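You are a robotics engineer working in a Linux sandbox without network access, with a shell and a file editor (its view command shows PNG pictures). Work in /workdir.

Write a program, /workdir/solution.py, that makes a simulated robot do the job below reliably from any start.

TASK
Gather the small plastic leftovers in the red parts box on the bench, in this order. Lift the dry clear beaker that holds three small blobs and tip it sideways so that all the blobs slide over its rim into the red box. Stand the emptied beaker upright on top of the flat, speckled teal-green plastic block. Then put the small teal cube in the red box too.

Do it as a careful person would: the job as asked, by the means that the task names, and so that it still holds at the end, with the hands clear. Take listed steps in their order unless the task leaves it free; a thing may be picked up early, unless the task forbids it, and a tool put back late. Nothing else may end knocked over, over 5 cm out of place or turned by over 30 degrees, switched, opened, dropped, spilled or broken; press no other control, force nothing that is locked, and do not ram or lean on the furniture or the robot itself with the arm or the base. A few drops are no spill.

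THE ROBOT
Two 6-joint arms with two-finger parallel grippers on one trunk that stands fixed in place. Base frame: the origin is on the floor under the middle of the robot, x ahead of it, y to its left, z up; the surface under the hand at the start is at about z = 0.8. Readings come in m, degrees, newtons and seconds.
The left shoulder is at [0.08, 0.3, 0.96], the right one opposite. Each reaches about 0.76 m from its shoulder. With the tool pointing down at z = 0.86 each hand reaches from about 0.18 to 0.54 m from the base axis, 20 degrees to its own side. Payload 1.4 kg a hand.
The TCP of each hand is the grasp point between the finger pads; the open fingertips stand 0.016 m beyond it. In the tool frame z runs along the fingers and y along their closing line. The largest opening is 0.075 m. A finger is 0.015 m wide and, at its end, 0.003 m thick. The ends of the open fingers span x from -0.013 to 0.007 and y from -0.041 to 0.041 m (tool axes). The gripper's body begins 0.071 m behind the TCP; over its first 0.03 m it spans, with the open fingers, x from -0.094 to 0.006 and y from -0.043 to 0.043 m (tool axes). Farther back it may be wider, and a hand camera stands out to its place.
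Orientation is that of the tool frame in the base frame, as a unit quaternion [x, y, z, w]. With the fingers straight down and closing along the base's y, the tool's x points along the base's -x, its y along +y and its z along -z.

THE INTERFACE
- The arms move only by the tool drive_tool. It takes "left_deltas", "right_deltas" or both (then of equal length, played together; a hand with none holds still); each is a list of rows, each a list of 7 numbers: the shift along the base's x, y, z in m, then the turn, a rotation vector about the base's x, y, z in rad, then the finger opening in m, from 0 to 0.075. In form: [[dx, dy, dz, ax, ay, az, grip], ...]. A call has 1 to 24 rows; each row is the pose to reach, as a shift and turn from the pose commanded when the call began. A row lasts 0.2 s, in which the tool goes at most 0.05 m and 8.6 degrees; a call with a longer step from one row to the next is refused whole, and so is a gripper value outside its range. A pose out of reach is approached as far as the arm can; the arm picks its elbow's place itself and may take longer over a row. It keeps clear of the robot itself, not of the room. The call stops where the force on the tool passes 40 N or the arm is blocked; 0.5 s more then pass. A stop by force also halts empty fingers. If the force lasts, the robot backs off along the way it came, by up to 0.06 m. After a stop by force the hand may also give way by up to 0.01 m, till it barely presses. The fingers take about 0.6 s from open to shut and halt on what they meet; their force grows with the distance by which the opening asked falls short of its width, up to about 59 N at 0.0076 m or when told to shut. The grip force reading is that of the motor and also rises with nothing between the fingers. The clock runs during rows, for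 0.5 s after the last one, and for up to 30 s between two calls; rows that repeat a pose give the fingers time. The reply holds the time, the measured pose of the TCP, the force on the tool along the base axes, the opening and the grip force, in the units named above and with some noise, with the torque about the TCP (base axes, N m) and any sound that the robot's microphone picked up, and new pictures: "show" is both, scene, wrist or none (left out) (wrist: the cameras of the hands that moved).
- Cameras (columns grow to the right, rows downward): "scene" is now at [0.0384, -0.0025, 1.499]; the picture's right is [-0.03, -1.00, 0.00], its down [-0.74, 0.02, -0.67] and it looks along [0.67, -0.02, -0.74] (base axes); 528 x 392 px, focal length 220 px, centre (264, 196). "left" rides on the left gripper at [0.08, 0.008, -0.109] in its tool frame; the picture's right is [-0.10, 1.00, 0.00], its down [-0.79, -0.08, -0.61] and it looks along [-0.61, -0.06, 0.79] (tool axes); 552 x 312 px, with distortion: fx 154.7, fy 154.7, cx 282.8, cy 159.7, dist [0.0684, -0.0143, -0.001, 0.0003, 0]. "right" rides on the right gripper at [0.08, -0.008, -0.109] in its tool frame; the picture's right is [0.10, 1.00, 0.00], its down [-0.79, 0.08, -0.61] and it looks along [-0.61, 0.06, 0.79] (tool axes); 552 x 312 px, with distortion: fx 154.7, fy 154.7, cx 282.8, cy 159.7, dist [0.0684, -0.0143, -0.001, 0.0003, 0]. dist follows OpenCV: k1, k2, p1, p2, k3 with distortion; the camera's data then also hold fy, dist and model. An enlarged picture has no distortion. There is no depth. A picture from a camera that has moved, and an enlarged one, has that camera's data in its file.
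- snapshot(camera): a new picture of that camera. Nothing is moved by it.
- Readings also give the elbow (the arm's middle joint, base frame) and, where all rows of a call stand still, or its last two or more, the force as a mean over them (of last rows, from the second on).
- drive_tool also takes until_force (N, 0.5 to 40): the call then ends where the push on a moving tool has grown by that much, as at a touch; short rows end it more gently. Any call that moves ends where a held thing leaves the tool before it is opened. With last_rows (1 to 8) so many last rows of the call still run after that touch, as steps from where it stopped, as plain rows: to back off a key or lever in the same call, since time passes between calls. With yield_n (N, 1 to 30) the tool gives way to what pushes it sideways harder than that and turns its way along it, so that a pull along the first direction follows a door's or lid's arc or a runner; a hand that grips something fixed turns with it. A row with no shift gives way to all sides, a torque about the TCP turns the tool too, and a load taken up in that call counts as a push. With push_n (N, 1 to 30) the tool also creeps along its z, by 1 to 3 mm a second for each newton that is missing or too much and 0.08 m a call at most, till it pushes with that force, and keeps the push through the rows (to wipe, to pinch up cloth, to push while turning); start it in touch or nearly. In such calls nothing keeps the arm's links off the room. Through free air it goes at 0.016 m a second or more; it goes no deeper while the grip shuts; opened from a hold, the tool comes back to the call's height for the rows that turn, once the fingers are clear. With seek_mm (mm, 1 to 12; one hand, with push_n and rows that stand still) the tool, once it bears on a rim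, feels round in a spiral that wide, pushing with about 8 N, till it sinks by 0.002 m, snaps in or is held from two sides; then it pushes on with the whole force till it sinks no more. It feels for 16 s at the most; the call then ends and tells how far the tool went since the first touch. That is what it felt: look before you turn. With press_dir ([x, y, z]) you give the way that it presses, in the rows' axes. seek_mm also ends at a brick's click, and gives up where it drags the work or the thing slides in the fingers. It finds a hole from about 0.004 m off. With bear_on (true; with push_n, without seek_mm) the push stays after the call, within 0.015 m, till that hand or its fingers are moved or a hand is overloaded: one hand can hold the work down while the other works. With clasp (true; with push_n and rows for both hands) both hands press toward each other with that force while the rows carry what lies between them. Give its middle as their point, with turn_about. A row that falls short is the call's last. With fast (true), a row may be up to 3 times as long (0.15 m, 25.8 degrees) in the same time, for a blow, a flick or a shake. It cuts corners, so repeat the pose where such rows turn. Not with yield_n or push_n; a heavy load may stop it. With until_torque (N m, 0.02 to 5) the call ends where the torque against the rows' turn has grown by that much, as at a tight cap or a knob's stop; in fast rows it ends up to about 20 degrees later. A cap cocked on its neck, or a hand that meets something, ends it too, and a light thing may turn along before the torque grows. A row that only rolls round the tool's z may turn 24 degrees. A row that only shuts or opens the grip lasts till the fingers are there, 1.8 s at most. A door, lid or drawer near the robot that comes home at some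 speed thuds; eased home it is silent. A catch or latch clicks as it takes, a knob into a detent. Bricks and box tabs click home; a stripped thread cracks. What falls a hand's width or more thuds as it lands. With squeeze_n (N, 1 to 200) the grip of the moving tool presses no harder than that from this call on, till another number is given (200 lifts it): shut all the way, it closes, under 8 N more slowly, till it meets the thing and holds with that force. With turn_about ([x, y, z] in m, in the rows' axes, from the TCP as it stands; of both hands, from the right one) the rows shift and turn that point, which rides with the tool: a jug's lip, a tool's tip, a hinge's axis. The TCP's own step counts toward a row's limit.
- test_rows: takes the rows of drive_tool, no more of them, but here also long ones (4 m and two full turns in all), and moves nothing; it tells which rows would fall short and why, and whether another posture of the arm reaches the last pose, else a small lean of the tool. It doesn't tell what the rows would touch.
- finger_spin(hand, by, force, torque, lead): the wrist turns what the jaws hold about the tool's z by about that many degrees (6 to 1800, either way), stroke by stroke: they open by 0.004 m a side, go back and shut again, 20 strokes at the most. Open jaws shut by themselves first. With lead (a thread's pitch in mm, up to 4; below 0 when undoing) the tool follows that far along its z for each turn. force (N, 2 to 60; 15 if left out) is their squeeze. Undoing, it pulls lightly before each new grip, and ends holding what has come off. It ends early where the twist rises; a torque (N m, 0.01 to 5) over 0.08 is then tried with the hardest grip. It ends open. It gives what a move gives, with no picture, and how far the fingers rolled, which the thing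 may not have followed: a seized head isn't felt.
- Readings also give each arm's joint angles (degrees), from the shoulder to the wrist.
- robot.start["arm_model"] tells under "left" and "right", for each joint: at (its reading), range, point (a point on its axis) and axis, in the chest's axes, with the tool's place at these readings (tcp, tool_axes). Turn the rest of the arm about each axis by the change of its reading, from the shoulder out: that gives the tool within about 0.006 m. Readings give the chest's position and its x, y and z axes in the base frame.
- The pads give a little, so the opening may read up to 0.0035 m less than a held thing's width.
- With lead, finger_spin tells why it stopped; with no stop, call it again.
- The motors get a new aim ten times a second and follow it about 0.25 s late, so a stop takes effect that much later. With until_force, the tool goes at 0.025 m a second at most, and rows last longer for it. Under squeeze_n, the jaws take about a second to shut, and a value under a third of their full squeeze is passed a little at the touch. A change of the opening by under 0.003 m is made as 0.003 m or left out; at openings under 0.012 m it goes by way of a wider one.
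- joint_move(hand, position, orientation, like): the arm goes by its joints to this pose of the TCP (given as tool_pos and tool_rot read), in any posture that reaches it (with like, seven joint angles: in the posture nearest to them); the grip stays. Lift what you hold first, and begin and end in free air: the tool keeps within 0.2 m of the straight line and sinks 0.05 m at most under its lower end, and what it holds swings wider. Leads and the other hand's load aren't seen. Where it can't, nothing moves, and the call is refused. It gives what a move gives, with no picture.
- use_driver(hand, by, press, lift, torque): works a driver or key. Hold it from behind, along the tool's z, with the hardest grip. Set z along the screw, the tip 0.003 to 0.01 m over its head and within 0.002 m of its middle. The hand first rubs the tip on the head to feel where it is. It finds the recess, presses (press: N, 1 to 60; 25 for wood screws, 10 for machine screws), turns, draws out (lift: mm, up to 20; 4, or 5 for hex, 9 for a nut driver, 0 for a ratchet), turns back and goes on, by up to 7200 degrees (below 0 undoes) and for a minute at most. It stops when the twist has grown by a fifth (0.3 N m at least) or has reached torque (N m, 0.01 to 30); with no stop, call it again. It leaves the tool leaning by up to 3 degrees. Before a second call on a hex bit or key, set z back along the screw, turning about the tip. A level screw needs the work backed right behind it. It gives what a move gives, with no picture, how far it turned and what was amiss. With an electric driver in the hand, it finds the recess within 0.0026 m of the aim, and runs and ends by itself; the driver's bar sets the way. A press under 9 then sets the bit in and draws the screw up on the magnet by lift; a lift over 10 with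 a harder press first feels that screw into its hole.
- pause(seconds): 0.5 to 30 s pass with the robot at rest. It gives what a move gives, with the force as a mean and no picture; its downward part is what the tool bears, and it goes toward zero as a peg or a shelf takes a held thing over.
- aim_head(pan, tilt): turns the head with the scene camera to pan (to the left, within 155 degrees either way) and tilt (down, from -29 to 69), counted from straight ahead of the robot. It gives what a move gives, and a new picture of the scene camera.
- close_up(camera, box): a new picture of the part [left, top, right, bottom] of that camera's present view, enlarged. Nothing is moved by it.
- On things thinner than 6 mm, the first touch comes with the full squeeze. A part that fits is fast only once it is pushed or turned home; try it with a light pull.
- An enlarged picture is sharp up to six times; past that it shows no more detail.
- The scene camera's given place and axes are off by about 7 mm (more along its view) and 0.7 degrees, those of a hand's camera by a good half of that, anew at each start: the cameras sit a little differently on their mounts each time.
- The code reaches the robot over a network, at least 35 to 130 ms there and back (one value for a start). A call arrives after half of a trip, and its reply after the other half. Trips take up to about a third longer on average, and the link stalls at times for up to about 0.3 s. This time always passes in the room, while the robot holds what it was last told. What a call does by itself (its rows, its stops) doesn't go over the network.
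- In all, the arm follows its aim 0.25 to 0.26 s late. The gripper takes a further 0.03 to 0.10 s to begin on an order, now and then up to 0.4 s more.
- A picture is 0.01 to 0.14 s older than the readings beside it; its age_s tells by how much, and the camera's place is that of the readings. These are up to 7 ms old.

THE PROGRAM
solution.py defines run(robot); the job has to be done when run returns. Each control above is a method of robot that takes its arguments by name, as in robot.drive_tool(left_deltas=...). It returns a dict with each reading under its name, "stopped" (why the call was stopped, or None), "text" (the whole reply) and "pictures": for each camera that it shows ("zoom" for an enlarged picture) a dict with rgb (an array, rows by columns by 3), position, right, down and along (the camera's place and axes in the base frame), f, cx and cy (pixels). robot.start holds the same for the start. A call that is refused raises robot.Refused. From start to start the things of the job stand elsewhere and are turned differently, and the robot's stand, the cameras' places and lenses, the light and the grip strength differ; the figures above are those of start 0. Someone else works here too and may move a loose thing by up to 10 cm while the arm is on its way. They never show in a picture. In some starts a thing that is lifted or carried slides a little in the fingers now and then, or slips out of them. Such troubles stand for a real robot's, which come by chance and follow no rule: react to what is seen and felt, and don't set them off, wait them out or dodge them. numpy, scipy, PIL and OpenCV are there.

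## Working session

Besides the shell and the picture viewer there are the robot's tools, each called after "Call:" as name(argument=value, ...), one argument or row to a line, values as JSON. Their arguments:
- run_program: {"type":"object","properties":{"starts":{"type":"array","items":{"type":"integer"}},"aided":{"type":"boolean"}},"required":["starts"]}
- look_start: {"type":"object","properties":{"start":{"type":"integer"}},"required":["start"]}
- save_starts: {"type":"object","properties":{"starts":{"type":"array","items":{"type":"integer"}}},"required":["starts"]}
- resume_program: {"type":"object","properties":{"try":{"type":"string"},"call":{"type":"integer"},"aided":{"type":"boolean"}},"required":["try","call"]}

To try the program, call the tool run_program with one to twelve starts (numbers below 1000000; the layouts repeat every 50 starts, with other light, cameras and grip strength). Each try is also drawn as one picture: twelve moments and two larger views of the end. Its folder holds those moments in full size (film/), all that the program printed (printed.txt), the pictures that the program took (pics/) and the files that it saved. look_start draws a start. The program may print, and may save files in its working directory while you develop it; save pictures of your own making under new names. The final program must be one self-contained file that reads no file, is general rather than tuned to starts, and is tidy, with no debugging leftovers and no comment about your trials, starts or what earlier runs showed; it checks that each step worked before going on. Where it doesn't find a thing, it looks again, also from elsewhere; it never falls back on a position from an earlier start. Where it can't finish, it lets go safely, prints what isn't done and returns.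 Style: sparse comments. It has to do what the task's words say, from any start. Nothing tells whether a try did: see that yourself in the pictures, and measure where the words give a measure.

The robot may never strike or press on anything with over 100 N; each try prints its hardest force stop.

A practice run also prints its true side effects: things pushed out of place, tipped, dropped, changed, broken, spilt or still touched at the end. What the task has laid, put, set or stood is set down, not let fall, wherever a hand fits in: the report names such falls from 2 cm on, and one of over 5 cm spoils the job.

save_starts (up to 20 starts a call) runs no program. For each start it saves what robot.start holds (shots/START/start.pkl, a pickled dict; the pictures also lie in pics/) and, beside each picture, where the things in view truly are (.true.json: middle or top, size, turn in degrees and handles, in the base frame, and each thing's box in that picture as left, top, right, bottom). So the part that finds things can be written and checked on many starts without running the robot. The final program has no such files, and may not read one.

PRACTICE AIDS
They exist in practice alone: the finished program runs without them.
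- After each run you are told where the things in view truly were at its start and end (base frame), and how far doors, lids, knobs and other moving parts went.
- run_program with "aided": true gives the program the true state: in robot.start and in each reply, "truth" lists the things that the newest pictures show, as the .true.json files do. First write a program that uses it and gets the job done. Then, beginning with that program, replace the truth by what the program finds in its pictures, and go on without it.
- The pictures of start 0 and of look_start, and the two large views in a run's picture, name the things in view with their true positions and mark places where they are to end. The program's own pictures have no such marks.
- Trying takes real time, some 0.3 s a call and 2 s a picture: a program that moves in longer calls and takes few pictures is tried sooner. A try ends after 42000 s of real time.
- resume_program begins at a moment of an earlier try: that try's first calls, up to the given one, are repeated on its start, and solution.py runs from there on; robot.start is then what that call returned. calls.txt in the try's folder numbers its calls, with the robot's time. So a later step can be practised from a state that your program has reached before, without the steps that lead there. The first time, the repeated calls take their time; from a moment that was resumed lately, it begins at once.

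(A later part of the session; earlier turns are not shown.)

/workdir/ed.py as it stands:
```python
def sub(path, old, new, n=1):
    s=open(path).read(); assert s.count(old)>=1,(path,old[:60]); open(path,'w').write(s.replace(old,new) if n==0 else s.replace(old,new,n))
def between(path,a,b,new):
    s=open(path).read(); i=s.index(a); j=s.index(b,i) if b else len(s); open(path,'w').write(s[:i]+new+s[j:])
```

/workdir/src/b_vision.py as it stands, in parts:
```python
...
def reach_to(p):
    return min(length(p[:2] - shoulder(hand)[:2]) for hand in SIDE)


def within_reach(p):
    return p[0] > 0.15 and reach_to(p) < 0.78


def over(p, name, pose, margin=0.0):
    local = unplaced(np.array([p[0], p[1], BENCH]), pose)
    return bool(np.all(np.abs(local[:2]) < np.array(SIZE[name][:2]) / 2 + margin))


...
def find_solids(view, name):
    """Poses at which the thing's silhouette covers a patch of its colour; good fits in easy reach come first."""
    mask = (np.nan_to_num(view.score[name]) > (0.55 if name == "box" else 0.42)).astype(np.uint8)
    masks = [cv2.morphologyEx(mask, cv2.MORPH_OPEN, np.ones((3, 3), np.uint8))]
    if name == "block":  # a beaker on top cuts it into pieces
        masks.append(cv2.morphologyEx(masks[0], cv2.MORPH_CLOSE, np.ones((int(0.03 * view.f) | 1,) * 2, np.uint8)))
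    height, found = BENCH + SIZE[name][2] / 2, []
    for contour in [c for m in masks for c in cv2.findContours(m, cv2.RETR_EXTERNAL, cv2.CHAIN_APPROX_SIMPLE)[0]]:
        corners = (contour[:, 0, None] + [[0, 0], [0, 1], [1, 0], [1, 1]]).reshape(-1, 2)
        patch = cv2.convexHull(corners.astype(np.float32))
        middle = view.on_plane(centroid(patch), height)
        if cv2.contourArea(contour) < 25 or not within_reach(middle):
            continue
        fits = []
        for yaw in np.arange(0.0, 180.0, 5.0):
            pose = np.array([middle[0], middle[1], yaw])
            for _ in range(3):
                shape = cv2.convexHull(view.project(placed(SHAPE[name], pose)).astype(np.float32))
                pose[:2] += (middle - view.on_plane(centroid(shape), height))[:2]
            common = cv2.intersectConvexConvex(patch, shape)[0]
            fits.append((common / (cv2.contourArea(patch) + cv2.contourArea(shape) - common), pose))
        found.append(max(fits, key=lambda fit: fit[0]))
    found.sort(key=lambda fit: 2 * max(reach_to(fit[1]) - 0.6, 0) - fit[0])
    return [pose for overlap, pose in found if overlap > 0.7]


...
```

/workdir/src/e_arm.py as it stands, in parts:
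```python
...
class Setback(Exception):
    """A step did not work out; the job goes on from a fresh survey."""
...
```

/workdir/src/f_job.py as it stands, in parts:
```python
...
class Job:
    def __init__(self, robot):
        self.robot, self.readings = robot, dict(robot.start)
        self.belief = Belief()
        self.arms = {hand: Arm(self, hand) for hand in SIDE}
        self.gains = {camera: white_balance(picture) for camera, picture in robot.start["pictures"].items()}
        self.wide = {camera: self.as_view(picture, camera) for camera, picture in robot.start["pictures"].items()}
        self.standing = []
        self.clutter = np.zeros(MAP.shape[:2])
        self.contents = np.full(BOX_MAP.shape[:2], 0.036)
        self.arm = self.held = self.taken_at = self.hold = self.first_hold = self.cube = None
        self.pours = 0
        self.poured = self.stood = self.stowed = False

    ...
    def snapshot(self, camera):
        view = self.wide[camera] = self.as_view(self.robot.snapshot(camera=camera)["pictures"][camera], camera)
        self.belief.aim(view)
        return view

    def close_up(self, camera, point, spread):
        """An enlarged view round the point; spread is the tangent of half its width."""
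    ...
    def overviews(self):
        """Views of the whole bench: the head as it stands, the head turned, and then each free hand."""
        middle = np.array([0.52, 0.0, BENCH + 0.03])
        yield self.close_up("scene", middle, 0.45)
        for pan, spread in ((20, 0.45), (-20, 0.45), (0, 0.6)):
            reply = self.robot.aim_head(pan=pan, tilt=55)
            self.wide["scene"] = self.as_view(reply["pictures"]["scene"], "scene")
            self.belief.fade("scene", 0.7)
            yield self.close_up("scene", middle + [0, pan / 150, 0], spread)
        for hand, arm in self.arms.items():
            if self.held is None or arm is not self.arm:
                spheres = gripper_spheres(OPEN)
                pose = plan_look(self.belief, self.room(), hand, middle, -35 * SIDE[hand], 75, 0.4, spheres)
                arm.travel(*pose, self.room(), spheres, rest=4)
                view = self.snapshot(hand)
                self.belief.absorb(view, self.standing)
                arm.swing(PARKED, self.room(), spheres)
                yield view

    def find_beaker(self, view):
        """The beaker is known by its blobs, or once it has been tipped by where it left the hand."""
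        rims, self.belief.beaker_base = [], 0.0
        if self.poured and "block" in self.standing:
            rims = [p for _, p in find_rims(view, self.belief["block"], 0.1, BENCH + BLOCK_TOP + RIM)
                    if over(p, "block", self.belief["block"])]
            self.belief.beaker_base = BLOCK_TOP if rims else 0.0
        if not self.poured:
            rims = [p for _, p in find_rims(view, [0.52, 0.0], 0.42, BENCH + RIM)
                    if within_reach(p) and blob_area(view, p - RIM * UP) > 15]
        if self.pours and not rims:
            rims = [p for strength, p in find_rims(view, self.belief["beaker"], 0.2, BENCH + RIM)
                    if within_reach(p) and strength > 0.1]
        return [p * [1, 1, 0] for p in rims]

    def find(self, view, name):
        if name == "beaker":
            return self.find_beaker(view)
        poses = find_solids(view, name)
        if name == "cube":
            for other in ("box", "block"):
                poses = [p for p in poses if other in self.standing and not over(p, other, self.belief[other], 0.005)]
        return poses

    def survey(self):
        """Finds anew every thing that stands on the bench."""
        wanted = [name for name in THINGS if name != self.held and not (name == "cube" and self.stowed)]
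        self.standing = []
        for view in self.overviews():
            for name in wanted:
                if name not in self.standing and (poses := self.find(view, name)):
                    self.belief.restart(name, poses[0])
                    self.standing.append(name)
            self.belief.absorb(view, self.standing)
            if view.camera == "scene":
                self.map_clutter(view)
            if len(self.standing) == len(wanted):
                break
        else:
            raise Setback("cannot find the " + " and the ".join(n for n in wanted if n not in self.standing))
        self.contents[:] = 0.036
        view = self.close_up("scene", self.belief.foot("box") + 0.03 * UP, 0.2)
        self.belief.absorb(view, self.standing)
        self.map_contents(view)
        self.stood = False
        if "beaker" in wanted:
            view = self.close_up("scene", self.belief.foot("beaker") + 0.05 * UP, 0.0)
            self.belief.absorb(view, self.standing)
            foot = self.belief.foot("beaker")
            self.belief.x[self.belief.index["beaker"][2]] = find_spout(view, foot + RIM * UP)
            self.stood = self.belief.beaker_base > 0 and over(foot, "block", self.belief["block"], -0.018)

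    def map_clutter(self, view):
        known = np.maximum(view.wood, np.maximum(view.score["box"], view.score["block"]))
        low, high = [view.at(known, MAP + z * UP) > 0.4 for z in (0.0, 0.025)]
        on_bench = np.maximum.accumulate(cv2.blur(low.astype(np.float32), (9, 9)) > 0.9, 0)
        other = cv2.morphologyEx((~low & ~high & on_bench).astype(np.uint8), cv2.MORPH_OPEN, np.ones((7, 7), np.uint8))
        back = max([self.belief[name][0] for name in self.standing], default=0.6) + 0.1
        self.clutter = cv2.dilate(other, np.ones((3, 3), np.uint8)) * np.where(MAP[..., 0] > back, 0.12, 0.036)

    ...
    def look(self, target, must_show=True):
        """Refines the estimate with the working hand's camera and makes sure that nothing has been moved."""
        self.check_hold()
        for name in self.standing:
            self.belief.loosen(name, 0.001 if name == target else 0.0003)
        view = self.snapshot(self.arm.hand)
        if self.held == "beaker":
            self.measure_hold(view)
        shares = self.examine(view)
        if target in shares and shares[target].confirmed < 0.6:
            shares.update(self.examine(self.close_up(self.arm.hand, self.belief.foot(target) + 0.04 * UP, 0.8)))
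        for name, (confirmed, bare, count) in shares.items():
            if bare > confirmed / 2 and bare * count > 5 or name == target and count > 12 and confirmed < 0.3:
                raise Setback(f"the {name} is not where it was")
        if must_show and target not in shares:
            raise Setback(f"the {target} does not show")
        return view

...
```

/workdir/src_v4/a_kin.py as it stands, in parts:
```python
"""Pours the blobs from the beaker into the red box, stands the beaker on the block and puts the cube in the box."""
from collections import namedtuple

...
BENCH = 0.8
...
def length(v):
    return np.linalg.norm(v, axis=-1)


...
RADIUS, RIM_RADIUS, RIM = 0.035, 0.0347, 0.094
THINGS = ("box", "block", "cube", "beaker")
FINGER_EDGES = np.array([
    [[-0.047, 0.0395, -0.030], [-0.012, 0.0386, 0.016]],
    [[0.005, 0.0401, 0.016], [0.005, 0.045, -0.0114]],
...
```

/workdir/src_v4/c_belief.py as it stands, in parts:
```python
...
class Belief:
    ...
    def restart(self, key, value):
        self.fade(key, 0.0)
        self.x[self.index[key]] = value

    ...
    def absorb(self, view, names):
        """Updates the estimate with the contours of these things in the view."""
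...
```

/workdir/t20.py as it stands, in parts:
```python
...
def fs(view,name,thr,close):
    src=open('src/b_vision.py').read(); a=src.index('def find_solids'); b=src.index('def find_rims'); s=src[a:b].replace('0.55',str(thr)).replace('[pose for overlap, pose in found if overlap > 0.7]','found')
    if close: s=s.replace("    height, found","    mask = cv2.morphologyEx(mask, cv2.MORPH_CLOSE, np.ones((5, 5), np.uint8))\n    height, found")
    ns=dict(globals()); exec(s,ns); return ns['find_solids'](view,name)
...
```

View /workdir/v/a.png

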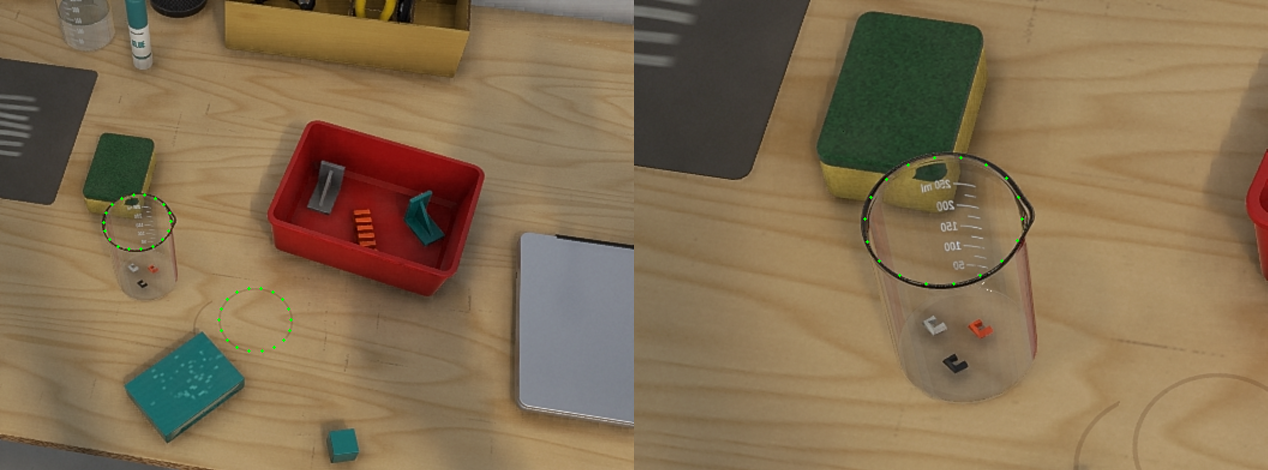

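```bash
cd /workdir && python - <<'E'
from ed import *
J='src/f_job.py'
sub(J,'''        middle = np.array([0.52, 0.0, BENCH + 0.03])
        yield self.close_up("scene", middle, 0.45)
        for pan, spread in ((20, 0.45), (-20, 0.45), (0, 0.6)):''','''        middle = np.array([0.47, 0.0, BENCH + 0.03])
        yield self.close_up("scene", middle, 0.54)
        for pan, spread in ((20, 0.54), (-20, 0.54), (0, 0.7)):''')
sub(J,'''                view = self.snapshot(hand)
                self.belief.absorb(view, self.standing)
                arm.swing''','''                view = self.snapshot(hand)
                arm.swing''')
between(J,'    def find(self, view, name):','        else:\n            raise Setback("cannot find','''    def find(self, view, name):
        poses = self.find_beaker(view) if name == "beaker" else find_solids(view, name)
        if name == "cube":
            for other in ("box", "block"):
                poses = [p for p in poses if other in self.standing and not over(p, other, self.belief[other], 0.005)]
        return [p for p in poses if sum(length(p[:2] - place) < 0.025 for place in self.not_at[name]) < 2]

    def survey(self):
        """Finds anew every thing that stands on the bench."""
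        wanted = [name for name in THINGS if name != self.held and not (name == "cube" and self.stowed)]
        self.standing = []
        for view in self.overviews():
            self.belief.absorb(view, self.standing)
            for name in wanted:
                if name not in self.standing and (poses := self.find(view, name)):
                    self.belief.restart(name, poses[0])
                    self.belief.absorb(view, [name])
                    self.standing.append(name)
            if view.camera == "scene":
                self.map_clutter(view)
            if len(self.standing) == len(wanted):
                break
''')
sub(J,'''        else:
            raise Setback("cannot find''','''        else:
            self.not_at.clear()
            raise Setback("cannot find''')
sub(J,'''        self.standing = []
        self.clutter''','''        self.standing, self.not_at = [], defaultdict(list)
        self.clutter''')
sub(J,'''                raise Setback(f"the {name} is not where it was")
        if must''','''                self.not_at[name].append(self.belief[name][:2].copy())
                raise Setback(f"the {name} is not where it was")
        if must''')
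sub(J,'''if within_reach(p) and blob_area''','''if within_reach(p, "beaker") and blob_area''')
sub(J,'''if within_reach(p) and strength''','''if within_reach(p, "beaker") and strength''')
sub('src/a_kin.py','from collections import namedtuple','from collections import defaultdict, namedtuple')
sub('src/a_kin.py','''THINGS = ("box", "block", "cube", "beaker")
''','''THINGS = ("box", "block", "cube", "beaker")
REACH = {"box": 0.8, "block": 0.75, "cube": 0.71, "beaker": 0.78}
''')
sub('src/b_vision.py','''def within_reach(p):
    return p[0] > 0.15 and reach_to(p) < 0.78''','''def within_reach(p, name):
    return p[0] > 0.15 and reach_to(p) < REACH[name]''')
sub('src/b_vision.py','not within_reach(middle)','not within_reach(middle, name)')
E
sed -n 1,/'def marks'/p src/c_belief.py; ./build.sh dbg
```

```text
# ---------------------------------------------------------------- estimation

JOINT_SD = [0.7, 1.7, 1.7, 2.7, 1.7, 2.7]
MOUNT_SD = [0.35] * 3 + [0.003] * 3
LOCAL_SD = [0.3] * 3 + [0.002] * 3
FOUND_SD = [0.02, 0.02, 10.0]
PRIOR_SD = {"scene": [0.5] * 3 + [0.006] * 3, "blur": [0.4], **{name: FOUND_SD for name in THINGS},
            **{f"{hand} {part}": sd for hand in SIDE
               for part, sd in (("joints", JOINT_SD), ("mount", MOUNT_SD), ("local", LOCAL_SD))}}
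Shares = namedtuple("Shares", "confirmed bare count")


class Belief:
    """Gaussian estimate of the things' poses and of how far the cameras and hands are from their readings.

    A hand's error is a set of joint offsets plus a local remainder that fades as the arm moves on.
    """

    def __init__(self):
        ends = np.cumsum([len(sd) for sd in PRIOR_SD.values()])
        self.index = {key: np.arange(end - len(sd), end) for (key, sd), end in zip(PRIOR_SD.items(), ends)}
        self.x = np.zeros(ends[-1])
        self.P = np.diag(np.concatenate(list(PRIOR_SD.values())) ** 2)
        self.posture = {}
        self.beaker_base = 0.0

    def __getitem__(self, key):
        return self.x[self.index[key]]

    def foot(self, name):
        return placed((name == "beaker") * self.beaker_base * UP, self[name])

    def fade(self, key, kept):
        i = self.index[key]
        self.x[i] *= kept
        self.P[i] *= kept
        self.P[:, i] *= kept
        self.P[i, i] += (1 - kept ** 2) * np.square(PRIOR_SD[key])

    def restart(self, key, value):
        self.fade(key, 0.0)
        self.x[self.index[key]] = value

    def doubt_hands(self):
        for hand in SIDE:
            self.fade(hand + " local", 0.0)
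            self.fade(hand + " joints", 0.8)

    def loosen(self, name, sd):
        i = self.index[name]
        self.P[i, i] += np.square([sd, sd, 300 * sd])

    def true_pose(self, hand, p, R):
        local = self[hand + " local"]
        p, R = forward(hand, joints(hand, p, R) + self[hand + " joints"])
        return p + local[3:], turn(local[:3]) @ R

    def read_joints(self, hand, p, R):
        local = self[hand + " local"]
        return joints(hand, p - local[3:], turn(-local[:3]) @ R) - self[hand + " joints"]

    def aim(self, view):
        """Corrects the view's camera; returns the true pose of its hand."""
        position, axes = view.given
        if view.camera == "scene":
            view.position, view.axes = position + self["scene"][3:], turn(self["scene"][:3]) @ axes
            return None
        (p0, R0), mount = view.tool, self[view.camera + " mount"]
        p, R = self.true_pose(view.camera, p0, R0)
        view.position, view.axes = p + R @ (R0.T @ (position - p0) + mount[3:]), R @ turn(mount[:3]) @ R0.T @ axes
        return p, R

    def pixels(self, view, marks):
        tool = self.aim(view)
        return np.concatenate([view.project(tool[0] + points @ tool[1].T if name == "fingers"
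                                            else placed(points, self[name])) for name, points, *_ in marks])

    def jacobian(self, view, marks):
        camera = ["scene"] if view.camera == "scene" else [f"{view.camera} {k}" for k in ("joints", "mount", "local")]
        uv = self.pixels(view, marks)
        J = np.zeros(uv.shape + self.x.shape)
        for key in camera + [mark[0] for mark in marks if mark[0] in THINGS]:
            for i, sd in zip(self.index[key], PRIOR_SD[key]):
                self.x[i] += 1e-3 * sd
                J[..., i] = (self.pixels(view, marks) - uv) / (1e-3 * sd)
                self.x[i] -= 1e-3 * sd
        self.aim(view)
        return uv, J

    def marks(self, view, names):
1529 solution.py
```

```bash
cd /workdir && ls && wc -l src/*.py solution.py && cat build.sh
```

```text
__pycache__
ag.py
body2.pkl
build.sh
cal.pkl
crop.py
dbg.py
dev
ed.py
gt.py
lg.sh
lib.py
mont.py
mv.py
pics
pv.py
rep.py
runs
shots
sm.py
solution.py
src
src_v1
src_v2
src_v3
src_v4
start0
stow.pkl
t1.py
t10.py
t11.py
t12.py
t13.py
t14.py
t15.py
t16.py
t17.py
t18.py
t19.py
t2.py
t20.py
t21.py
t22.py
t23.py
t24.py
t25.py
t26.py
t27.py
t28.py
t29.py
t3.py
t30.py
t31.py
t32.py
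t33.py
t34.py
t35.py
t36.py
t37.py
t38.py
t39.py
t4.py
t40.py
t41.py
t42.py
t43.py
t5.py
t6.py
t7.py
t8.py
t9.py
tb.sh
tbl.py
tt.py
v
viz.py
x1.py
x2_t.py
x3.py
   132 src/a_kin.py
   270 src/b_vision.py
   192 src/c_belief.py
   218 src/d_plan.py
   130 src/e_arm.py
   519 src/f_job.py
  1529 solution.py
  2990 total
#!/bin/bash
# build.sh final | dbg | <experiment file>
cd /workdir
case "$1" in
 final) cat src/[a-y]_*.py > solution.py;;
 dbg) cat src/[a-y]_*.py dbg.py > solution.py;;
 *) cat src/[a-y]_*.py "$1" dbg.py > solution.py;;
esac
python -m py_compile solution.py && wc -l solution.py
```

```bash
cd /workdir && cat src/f_job.py
```

```text
# ---------------------------------------------------------------- the job

BOX_MAP = grid(np.zeros(3), 0.1, CELL)
HELD_GAP = {"beaker": (0.06, 0.0735), "cube": (0.018, 0.037)}
STRETCH = 0.004  # how far the soft arm slides ahead as it presses down
ROUNDS, POURS = 14, 3


class Job:
    def __init__(self, robot):
        self.robot, self.readings = robot, dict(robot.start)
        self.belief = Belief()
        self.arms = {hand: Arm(self, hand) for hand in SIDE}
        self.gains = {camera: white_balance(picture) for camera, picture in robot.start["pictures"].items()}
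        self.wide = {camera: self.as_view(picture, camera) for camera, picture in robot.start["pictures"].items()}
        self.standing, self.not_at = [], defaultdict(list)
        self.clutter = np.zeros(MAP.shape[:2])
        self.contents = np.full(BOX_MAP.shape[:2], 0.036)
        self.arm = self.held = self.taken_at = self.hold = self.first_hold = self.cube = None
        self.pours = 0
        self.poured = self.stood = self.stowed = False

    # Looking

    def as_view(self, picture, camera):
        return View(picture, camera, self.arms[camera].read_pose() if camera in SIDE else None, self.gains[camera])

    def snapshot(self, camera):
        view = self.wide[camera] = self.as_view(self.robot.snapshot(camera=camera)["pictures"][camera], camera)
        self.belief.aim(view)
        return view

    def close_up(self, camera, point, spread):
        """An enlarged view round the point; spread is the tangent of half its width."""
        wide = self.wide[camera]
        if camera in SIDE:
            p, R = self.arms[camera].pose()
            p0, R0 = self.belief.aim(wide)
            point = p0 + R0 @ R.T @ (point - p)
        else:
            self.belief.aim(wide)
        rows, columns = wide.grey.shape
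        half = np.clip(spread * wide.f, columns / 12, columns / 2) * np.array([1, rows / columns])
        uv = np.clip(wide.project(point), half, [columns, rows] - half)
        reply = self.robot.close_up(camera=camera, box=np.r_[uv - half, uv + half].tolist())
        view = self.as_view(reply["pictures"]["zoom"], camera)
        self.belief.aim(view)
        return view

    def overviews(self):
        """Views of the whole bench: the head as it stands, the head turned, and then each free hand."""
        middle = np.array([0.47, 0.0, BENCH + 0.03])
        yield self.close_up("scene", middle, 0.54)
        for pan, spread in ((20, 0.54), (-20, 0.54), (0, 0.7)):
            reply = self.robot.aim_head(pan=pan, tilt=55)
            self.wide["scene"] = self.as_view(reply["pictures"]["scene"], "scene")
            self.belief.fade("scene", 0.7)
            yield self.close_up("scene", middle + [0, pan / 150, 0], spread)
        for hand, arm in self.arms.items():
            if self.held is None or arm is not self.arm:
                spheres = gripper_spheres(OPEN)
                pose = plan_look(self.belief, self.room(), hand, middle, -35 * SIDE[hand], 75, 0.4, spheres)
                arm.travel(*pose, self.room(), spheres, rest=4)
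                view = self.snapshot(hand)
                arm.swing(PARKED, self.room(), spheres)
                yield view

    def find_beaker(self, view):
        """The beaker is known by its blobs, or once it has been tipped by where it left the hand."""
        rims, self.belief.beaker_base = [], 0.0
        if self.poured and "block" in self.standing:
            rims = [p for _, p in find_rims(view, self.belief["block"], 0.1, BENCH + BLOCK_TOP + RIM)
                    if over(p, "block", self.belief["block"])]
            self.belief.beaker_base = BLOCK_TOP if rims else 0.0
        if not self.poured:
            rims = [p for _, p in find_rims(view, [0.52, 0.0], 0.42, BENCH + RIM)
                    if within_reach(p, "beaker") and blob_area(view, p - RIM * UP) > 15]
        if self.pours and not rims:
            rims = [p for strength, p in find_rims(view, self.belief["beaker"], 0.2, BENCH + RIM)
                    if within_reach(p, "beaker") and strength > 0.1]
        return [p * [1, 1, 0] for p in rims]

    def find(self, view, name):
        poses = self.find_beaker(view) if name == "beaker" else find_solids(view, name)
        if name == "cube":
            for other in ("box", "block"):
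                poses = [p for p in poses if other in self.standing and not over(p, other, self.belief[other], 0.005)]
        return [p for p in poses if sum(length(p[:2] - place) < 0.025 for place in self.not_at[name]) < 2]

    def survey(self):
        """Finds anew every thing that stands on the bench."""
        wanted = [name for name in THINGS if name != self.held and not (name == "cube" and self.stowed)]
        self.standing = []
        for view in self.overviews():
            self.belief.absorb(view, self.standing)
            for name in wanted:
                if name not in self.standing and (poses := self.find(view, name)):
                    self.belief.restart(name, poses[0])
                    self.belief.absorb(view, [name])
                    self.standing.append(name)
            if view.camera == "scene":
                self.map_clutter(view)
            if len(self.standing) == len(wanted):
                break
        else:
            self.not_at.clear()
            raise Setback("cannot find the " + " and the ".join(n for n in wanted if n not in self.standing))
        self.contents[:] = 0.036
        view = self.close_up("scene", self.belief.foot("box") + 0.03 * UP, 0.2)
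        self.belief.absorb(view, self.standing)
        self.map_contents(view)
        self.stood = False
        if "beaker" in wanted:
            view = self.close_up("scene", self.belief.foot("beaker") + 0.05 * UP, 0.0)
            self.belief.absorb(view, self.standing)
            foot = self.belief.foot("beaker")
            self.belief.x[self.belief.index["beaker"][2]] = find_spout(view, foot + RIM * UP)
            self.stood = self.belief.beaker_base > 0 and over(foot, "block", self.belief["block"], -0.018)

    def map_clutter(self, view):
        known = np.maximum(view.wood, np.maximum(view.score["box"], view.score["block"]))
        low, high = [view.at(known, MAP + z * UP) > 0.4 for z in (0.0, 0.025)]
        on_bench = np.maximum.accumulate(cv2.blur(low.astype(np.float32), (9, 9)) > 0.9, 0)
        other = cv2.morphologyEx((~low & ~high & on_bench).astype(np.uint8), cv2.MORPH_OPEN, np.ones((7, 7), np.uint8))
        back = max([self.belief[name][0] for name in self.standing], default=0.6) + 0.1
        self.clutter = cv2.dilate(other, np.ones((3, 3), np.uint8)) * np.where(MAP[..., 0] > back, 0.12, 0.036)

    def map_contents(self, view):
        """Carves the space in the box down wherever the view shows red behind it."""
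        r, g, b = cv2.split(view.chroma)
        red = ((r - g > 0.25) & (g - b < 0.075)).astype(np.float32)
        eye = unplaced(view.position, self.belief["box"])
        for z, height in ((0.03, 0.025), (0.018, 0.012), (0.008, 0.0)):
            points = BOX_MAP + z * UP
            at_lip = points + (eye - points) * (SIZE["box"][2] - z) / (eye[2] - z)
            free = np.all(np.abs(at_lip[..., :2]) < INNER + 0.006, -1)
            free &= view.at(red, placed(points, self.belief["box"])) > 0.5
            self.contents[free] = np.minimum(self.contents[free], height)

    def room(self, *without):
        heights = self.clutter.copy()
        for name in self.standing:
            if name in SIZE and name not in without:
                heights[footprint(self.belief[name], SIZE[name])] = SIZE[name][2]
        if "box" in self.standing:
            inside = footprint(self.belief["box"], 2 * INNER + 0.006)
            cell = np.rint((unplaced(MAP[inside], self.belief["box"]) - BOX_MAP[0, 0]) / CELL).astype(int)
            heights[inside] = cv2.medianBlur(self.contents.astype(np.float32), 3)[cell[:, 0], cell[:, 1]]
        if "beaker" in self.standing and "beaker" not in without:
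            heights[length((MAP - self.belief.foot("beaker"))[..., :2]) < 0.039] = self.belief.beaker_base + RIM
        return Room(heights)

    def held_beaker(self):
        """Foot and axes of the beaker in the hand."""
        p, R = self.arm.pose()
        axes = R @ tool_frame(0.0, self.hold.pitch).T
        return p - axes @ self.hold.at, axes

    def measure_hold(self, view):
        """Follows the beaker's slides in the fingers."""
        foot, axes, clarity = fit_glass(view, *self.held_beaker(), (0.005, 0.001, 0.007), (0.7, 7))
        p, R = self.arm.pose()
        if clarity > 0.3:
            self.hold = Hold((p - foot) @ axes * [1, 0, 1], -np.degrees(np.arcsin(R[:, 2] @ axes[:, 2])))

    def examine(self, view):
        foot, axes = self.held_beaker() if self.held == "beaker" else (self.belief.foot("beaker"), np.eye(3))
        view.veil(view.dark_parts() | view.cover(foot + cylinder(0.04, (-0.003, 0.1)) @ axes.T))
        self.belief.absorb(view, self.standing + ["fingers"] * (self.arm.grip == OPEN))
        return self.belief.agreement(view, self.standing)

    def look(self, target, must_show=True):
        """Refines the estimate with the working hand's camera and makes sure that nothing has been moved."""
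        self.check_hold()
        for name in self.standing:
            self.belief.loosen(name, 0.001 if name == target else 0.0003)
        view = self.snapshot(self.arm.hand)
        if self.held == "beaker":
            self.measure_hold(view)
        shares = self.examine(view)
        if target in shares and shares[target].confirmed < 0.6:
            shares.update(self.examine(self.close_up(self.arm.hand, self.belief.foot(target) + 0.04 * UP, 0.8)))
        for name, (confirmed, bare, count) in shares.items():
            if bare > confirmed / 2 and bare * count > 5 or name == target and count > 12 and confirmed < 0.3:
                self.not_at[name].append(self.belief[name][:2].copy())
                raise Setback(f"the {name} is not where it was")
        if must_show and target not in shares:
            raise Setback(f"the {target} does not show")
        return view

    def look_at(self, target, point, yaw, pitch, distance):
        room = self.room()
        pose = plan_look(self.belief, room, self.arm.hand, point, yaw, pitch, distance, self.load(),
                         aside=38 * (self.held == "beaker"))
        self.arm.travel(*pose, room, self.load(), rest=4)
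        return self.look(target)

    def take_bearings(self):
        """A first look from high up, which tells how far this hand is from its readings."""
        point = self.belief.foot("box") + 0.03 * UP
        point[:2] = (point[:2] + np.mean([self.belief[name][:2] for name in self.standing], 0)) / 2
        return self.look_at("box", point, azimuth(point - shoulder(self.arm.hand)), 72, 0.34)

    # Handling

    def load(self):
        """Spheres round the working hand and what it holds."""
        if self.held == "beaker":
            return np.r_[gripper_spheres(OPEN), beaker_spheres(self.hold)]
        if self.held == "cube":
            return np.r_[gripper_spheres(SIZE["cube"][0]), [[0, 0, CUBE_AT, 0.018]]]
        return gripper_spheres(self.arm.grip)

    def holds(self, name):
        return HELD_GAP[name][0] < self.arm.reading("finger_gap") < HELD_GAP[name][1]

    def check_hold(self):
        if self.held and not self.holds(self.held):
            raise Setback(f"the {self.held} has slipped out")

    def grasp(self, name, force):
        opening = self.arm.grip
        self.arm.set_grip(0.0, squeeze_n=force)
        if not self.holds(name):
            self.arm.set_grip(opening)
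            return False
        self.held, self.taken_at = name, self.arm.pose()
        self.standing.remove(name)
        return True

    def set_down(self, p, R):
        """From close above, stands what is held where the hand's pose is about p, lets go and draws away."""
        arm, name = self.arm, self.held
        arm.line(p + 0.016 * UP, R, pace=0.2, rest=2)
        arm.settle(p + 0.016 * UP, R, (0.003, 0.003, 0.006))
        meant = self.held_beaker()[0] if name == "beaker" else None
        arm.lower(0.06)
        self.check_hold()
        if name == "beaker":
            self.measure_hold(self.snapshot(arm.hand))
            foot, axes = self.held_beaker()
            if length((foot - meant)[:2]) > 0.012 or axes[2, 2] < np.cos(np.radians(15)):
                raise Setback("the beaker has slid on the way down")
            self.belief.restart(name, foot * [1, 1, 0])
        self.held = None
        arm.set_grip(OPEN if name == "beaker" else RELEASE_OPENING)
        if name == "beaker":
            self.back_off(arm.pose()[0], azimuth(R[:, 2]))
        else:
            arm.line(arm.pose()[0] + 0.08 * UP, R, pace=0.3)

    def back_off(self, p, yaw):
        self.arm.line(p - 0.03 * heading(yaw) + 0.006 * UP, pace=0.2)
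        self.arm.line(stand_off(p, yaw, BACK_OFF), pace=0.4)

    def stand_aside(self):
        for arm in self.arms.values():
            goal = PARKED.copy()
            if arm is self.arm and self.held == "beaker":
                goal[1:4] = [-20, 115, self.hold.pitch - 5]
            if np.abs(arm.posture() - goal).max() > 8:
                arm.rise(BENCH + 0.18)
                arm.swing(goal, self.room(), self.load() if arm is self.arm else gripper_spheres(OPEN))
            if arm.grip != OPEN and not (arm is self.arm and self.held):
                arm.set_grip(OPEN)

    # The beaker

    def plan_beaker(self, hands):
        """The best hand, hold and yaw for the grasp, with the pour and the way to the block in mind."""
        room, top = self.room("beaker"), self.belief.foot("block") + BLOCK_TOP * UP
        foot, spout = self.belief.foot("beaker"), self.belief["beaker"][2]
        least, best = UNFIT, None
        for hand in hands:
            for hold in HOLDS:
                cost, yaw, _ = plan_grasp(self.belief, room, hand, hold, foot, spout)
                cost = 2 * cost + plan_grasp(self.belief, room, hand, hold, top)[0] + 300 * hold.at[2]
                if cost < least and not self.poured:
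                    cost += plan_pour(self.belief, room, hand, hold)[0]
                if cost < least:
                    least, best = cost, (hand, hold, yaw)
        if best is None:
            raise Setback("there is no safe way to handle the beaker")
        return best

    def line_up(self, yaw):
        """Makes sure that the beaker stands just ahead of the open fingers, and refines its place."""
        foot, axes = self.belief.foot("beaker"), turn(yaw * UP)
        self.look("beaker", must_show=False)
        view = self.close_up(self.arm.hand, foot + 0.045 * UP, 0.85)
        foot = self.belief.foot("beaker")
        seen, frame, clarity = fit_glass(view, foot, axes, (0.004, 0.003, 0.003), (1, 1.5))
        shift = seen - foot + 0.06 * (frame[:, 2] - UP)
        if clarity < 0.3 or np.any(np.abs(shift @ axes) > (0.012, 0.008, 0.012)):
            raise Setback("the beaker is not where it was")
        self.belief.x[self.belief.index["beaker"][:2]] += 0.6 * shift[:2]

    def take_beaker(self):
        self.arm = arm = self.arms[self.plan_beaker(SIDE)[0]]
        self.map_contents(self.take_bearings())
        _, self.hold, yaw = self.plan_beaker([arm.hand])
        R = tool_frame(yaw, self.hold.pitch)

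        def goal(short=0.0):
            p = upright(self.belief.foot("beaker"), yaw, self.hold)[0]
            return p + short * (stand_off(p, yaw) - p)

        self.look_at("beaker", self.belief.foot("beaker") + RIM * UP, yaw, 58, 0.17)
        arm.travel(goal(1) + 0.04 * UP, R, self.room(), self.load())
        for short, pace, sideways in ((1, 0.4, 0.002), (0.57, 0.25, 0.0015)):
            arm.line(goal(short), R, pace=pace, rest=3)
            arm.settle(goal(short), R, (0.004, sideways, 0.004))
            self.line_up(yaw)
        arm.settle(goal(0.57), R, (0.005, 0.0008, 0.004))
        arm.line(goal(), R, pace=0.2, rest=2)
        arm.settle(goal(), R, (0.002, 0.001, 0.003))
        self.first_hold = self.hold
        if not self.grasp("beaker", 30):
            self.back_off(goal(), yaw)
            raise Setback("the fingers missed the beaker")
        arm.rise(goal()[2] + 0.09)
        self.check_hold()
        self.measure_hold(self.snapshot(arm.hand))

    def tip(self, pour, first, last, **options):
        self.arm.follow(*tipped(pour, self.hold, np.linspace(first, last, 40)[1:]), **options)

    def reach_box(self):
        """Carries the beaker upright to the box and tips it half way; plans anew if it has slid by then."""
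        for _ in range(3):
            hold, room = self.hold, self.room()
            cost, pour = plan_pour(self.belief, room, self.arm.hand, hold)
            if cost > AWKWARD and has_slid(self.first_hold, hold):
                self.put_back()
                raise Setback("the beaker has to be taken anew")
            if cost >= UNFIT:
                raise Setback("there is no safe way to pour")
            p, R = tipped(pour, hold, 35)
            self.arm.travel(p, tool_frame(azimuth(p - shoulder(self.arm.hand)), hold.pitch), room, self.load(), pace=0.4)
            self.arm.travel(p, R, room, self.load(), pace=0.7)
            self.tip(pour, 35, 58, pace=0.6, rest=3)
            lip = unplaced(pour.lip, self.belief["box"])
            self.look("box", must_show=False)
            if not has_slid(hold, self.hold):
                return pour._replace(lip=placed(lip, self.belief["box"]))
        raise Setback("the beaker keeps sliding")

    def pour(self):
        pour = self.reach_box()
        self.tip(pour, 58, 92, pace=0.5)
        self.arm.settle(*tipped(pour, self.hold, 92), (0.005, 0.005, 0.005))
        self.pours += 1
        self.tip(pour, 92, pour.angle, pace=0.16, rest=6)
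        views = []
        for first, last in ((pour.angle, 55), (55, 35)):
            self.tip(pour, first, last, pace=0.7, rest=2)
            foot, axes = self.held_beaker()
            views.append(self.close_up(self.arm.hand, foot + 0.01 * axes[:, 2], 0.65))
        self.check_hold()
        self.measure_hold(self.snapshot(self.arm.hand))
        foot, axes = self.held_beaker()
        arc = heading(pour.way + np.arange(-50, 51, 10))
        corner = np.concatenate([r * arc + z * UP for r in (0.012, 0.029) for z in (0.004, 0.011)])
        if lasting_spot(*views, foot + corner @ axes.T) > 0.5:
            if self.pours < POURS:
                raise Setback("a blob is still in the beaker")
            print("Not sure that the beaker is empty")
        self.poured = True

    def plan_stand(self, foot):
        cost, yaw, lean = plan_grasp(self.belief, self.room(), self.arm.hand, self.hold, foot, leans=range(-10, 11, 5))
        if cost >= UNFIT:
            raise Setback("there is no safe way to stand the beaker")
        return yaw, lean

    def stand_on(self, place, name):
        """Stands the beaker at place(), as a last look at the named thing tells it."""
        for _ in range(3):
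            hold = self.hold
            yaw, lean = self.plan_stand(place())
            p, R = upright(place(), yaw, hold, lean)
            self.arm.travel(self.arm.above(p, R, 0.07), R, self.room(), self.load())
            self.arm.line(self.arm.above(p, R, 0.04), R, pace=0.3, rest=3)
            self.look(name, must_show=False)
            if not has_slid(hold, self.hold):
                return self.set_down(*upright(place() - STRETCH * heading(yaw), yaw, self.hold, lean))
        raise Setback("the beaker keeps sliding")

    def stand_beaker(self):
        def top():
            return self.belief.foot("block") + BLOCK_TOP * UP

        self.look_at("block", top(), self.plan_stand(top())[0], max(50, self.hold.pitch + 10), 0.22)
        self.stand_on(top, "block")

    # The cube

    def plan_cube(self):
        cost, p, R, self.arm.grip = plan_pick(self.belief, self.room("cube"), self.arm.hand)
        if cost >= UNFIT:
            raise Setback("there is no safe way to the cube")
        return p - self.belief.foot("cube"), R

    def take_cube(self):
        room = self.room("cube")
        upright = SHAPE["cube"] + (CUBE_AT - 0.0125) * UP
        costs = {hand: plan_pick(self.belief, room, hand)[0] + plan_stow(self.belief, room, hand, upright)[0]
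                 for hand in SIDE}
        self.arm = arm = self.arms[min(costs, key=costs.get)]
        self.map_contents(self.take_bearings())
        offset, R = self.plan_cube()
        self.look_at("cube", self.belief.foot("cube") + offset, azimuth(np.cross(R[:, 1], UP)), 75, 0.22)
        offset, R = self.plan_cube()
        arm.travel(self.belief.foot("cube") + offset + 0.075 * UP, R, self.room(), self.load())
        arm.line(self.belief.foot("cube") + offset + 0.035 * UP, R, pace=0.3, rest=3)
        self.look("cube")
        p = self.belief.foot("cube") + offset
        arm.settle(p + 0.03 * UP, R, (0.003, 0.003, 0.01))
        arm.line(p + 0.001 * UP, R, pace=0.2, rest=2)
        arm.settle(p, R, (0.003, 0.004, 0.0025))
        p, R = arm.pose()
        corners = (placed(SHAPE["cube"], self.belief["cube"]) - p) @ R
        self.cube = corners - [0, corners[:, 1].mean(), 0]
        if not self.grasp("cube", 25):
            raise Setback("the fingers missed the cube")
        arm.rise(BENCH + 0.12)
        self.check_hold()

    def look_into_box(self, point):
        return self.look_at("box", point, azimuth(point - shoulder(self.arm.hand)), 84, 0.24)

    def stow_cube(self):
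        arm = self.arm
        self.map_contents(self.look_into_box(self.belief.foot("box") + 0.01 * UP))
        cost, p, R = plan_stow(self.belief, self.room(), arm.hand, self.cube)
        if cost >= UNFIT:
            raise Setback("there is no safe way into the box")
        arm.travel(p + 0.085 * UP, R, self.room(), self.load(), rest=3)
        p = unplaced(p, self.belief["box"])
        self.look("box")
        p = placed(p, self.belief["box"])
        arm.line(p + 0.05 * UP, R, pace=0.3, rest=2)
        arm.settle(p + 0.05 * UP, R, (0.002, 0.002, 0.01))
        self.set_down(p, R)
        self.confirm_cube(p + R @ self.cube.mean(0), 0.016)

    def confirm_cube(self, point, half):
        point = np.append(point[:2], BENCH + 0.022)
        for look in (lambda: self.snapshot(self.arm.hand), lambda: self.look_into_box(point)):
            view = look()
            if np.sum(view.at(view.score["cube"], grid(point, half, 0.001)) > 0.5) > 200:
                self.stowed = True
                return
        raise Setback("the cube does not show in the box")

    # The whole

    def notice_loss(self):
        self.readings.update(self.robot.pause(seconds=1.0))
        if not self.holds(self.held):
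            name, self.held = self.held, None
            p = self.arm.pose()[0]
            self.belief.restart(name, p * [1, 1, 0])
            if name == "cube" and over(p, "box", self.belief["box"], -0.01):
                self.arm.rise(BENCH + 0.13)
                self.confirm_cube(p, 0.04)

    def advance(self):
        """Does the next open step; tells whether the job was found complete."""
        if self.held:
            self.notice_loss()
        self.stand_aside()
        self.survey()
        if self.held == "cube" or self.stood and not self.stowed:
            if not self.held:
                self.take_cube()
            self.stow_cube()
        elif not self.stood:
            if not self.held:
                self.take_beaker()
            if not self.poured:
                self.pour()
            self.stand_beaker()
        else:
            return True
        return False

    def put_back(self):
        if self.held and self.holds(self.held):
            self.arm.rise(BENCH + 0.18)
            if self.held == "beaker":
                self.stand_on(lambda: self.belief.foot("beaker"), None)
            else:
                p, R = self.taken_at
                self.arm.travel(p + 0.08 * UP, R, self.room(), self.load())
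                self.set_down(p, R)

    def attempt(self, step):
        try:
            return step()
        except (Setback, self.robot.Refused) as trouble:
            print(f"Setback: {trouble}")
            self.belief.doubt_hands()
            return False

    def work(self):
        if any(self.attempt(self.advance) for _ in range(ROUNDS)):
            return
        self.attempt(self.put_back)
        self.attempt(self.stand_aside)
        steps = {"pouring the blobs into the box": self.poured, "standing the beaker on the block": self.stood,
                 "putting the cube in the box": self.stowed}
        print("Not done:", ", ".join(step for step, done in steps.items() if not done) or "the last check")


def run(robot):
    Job(robot).work()
```

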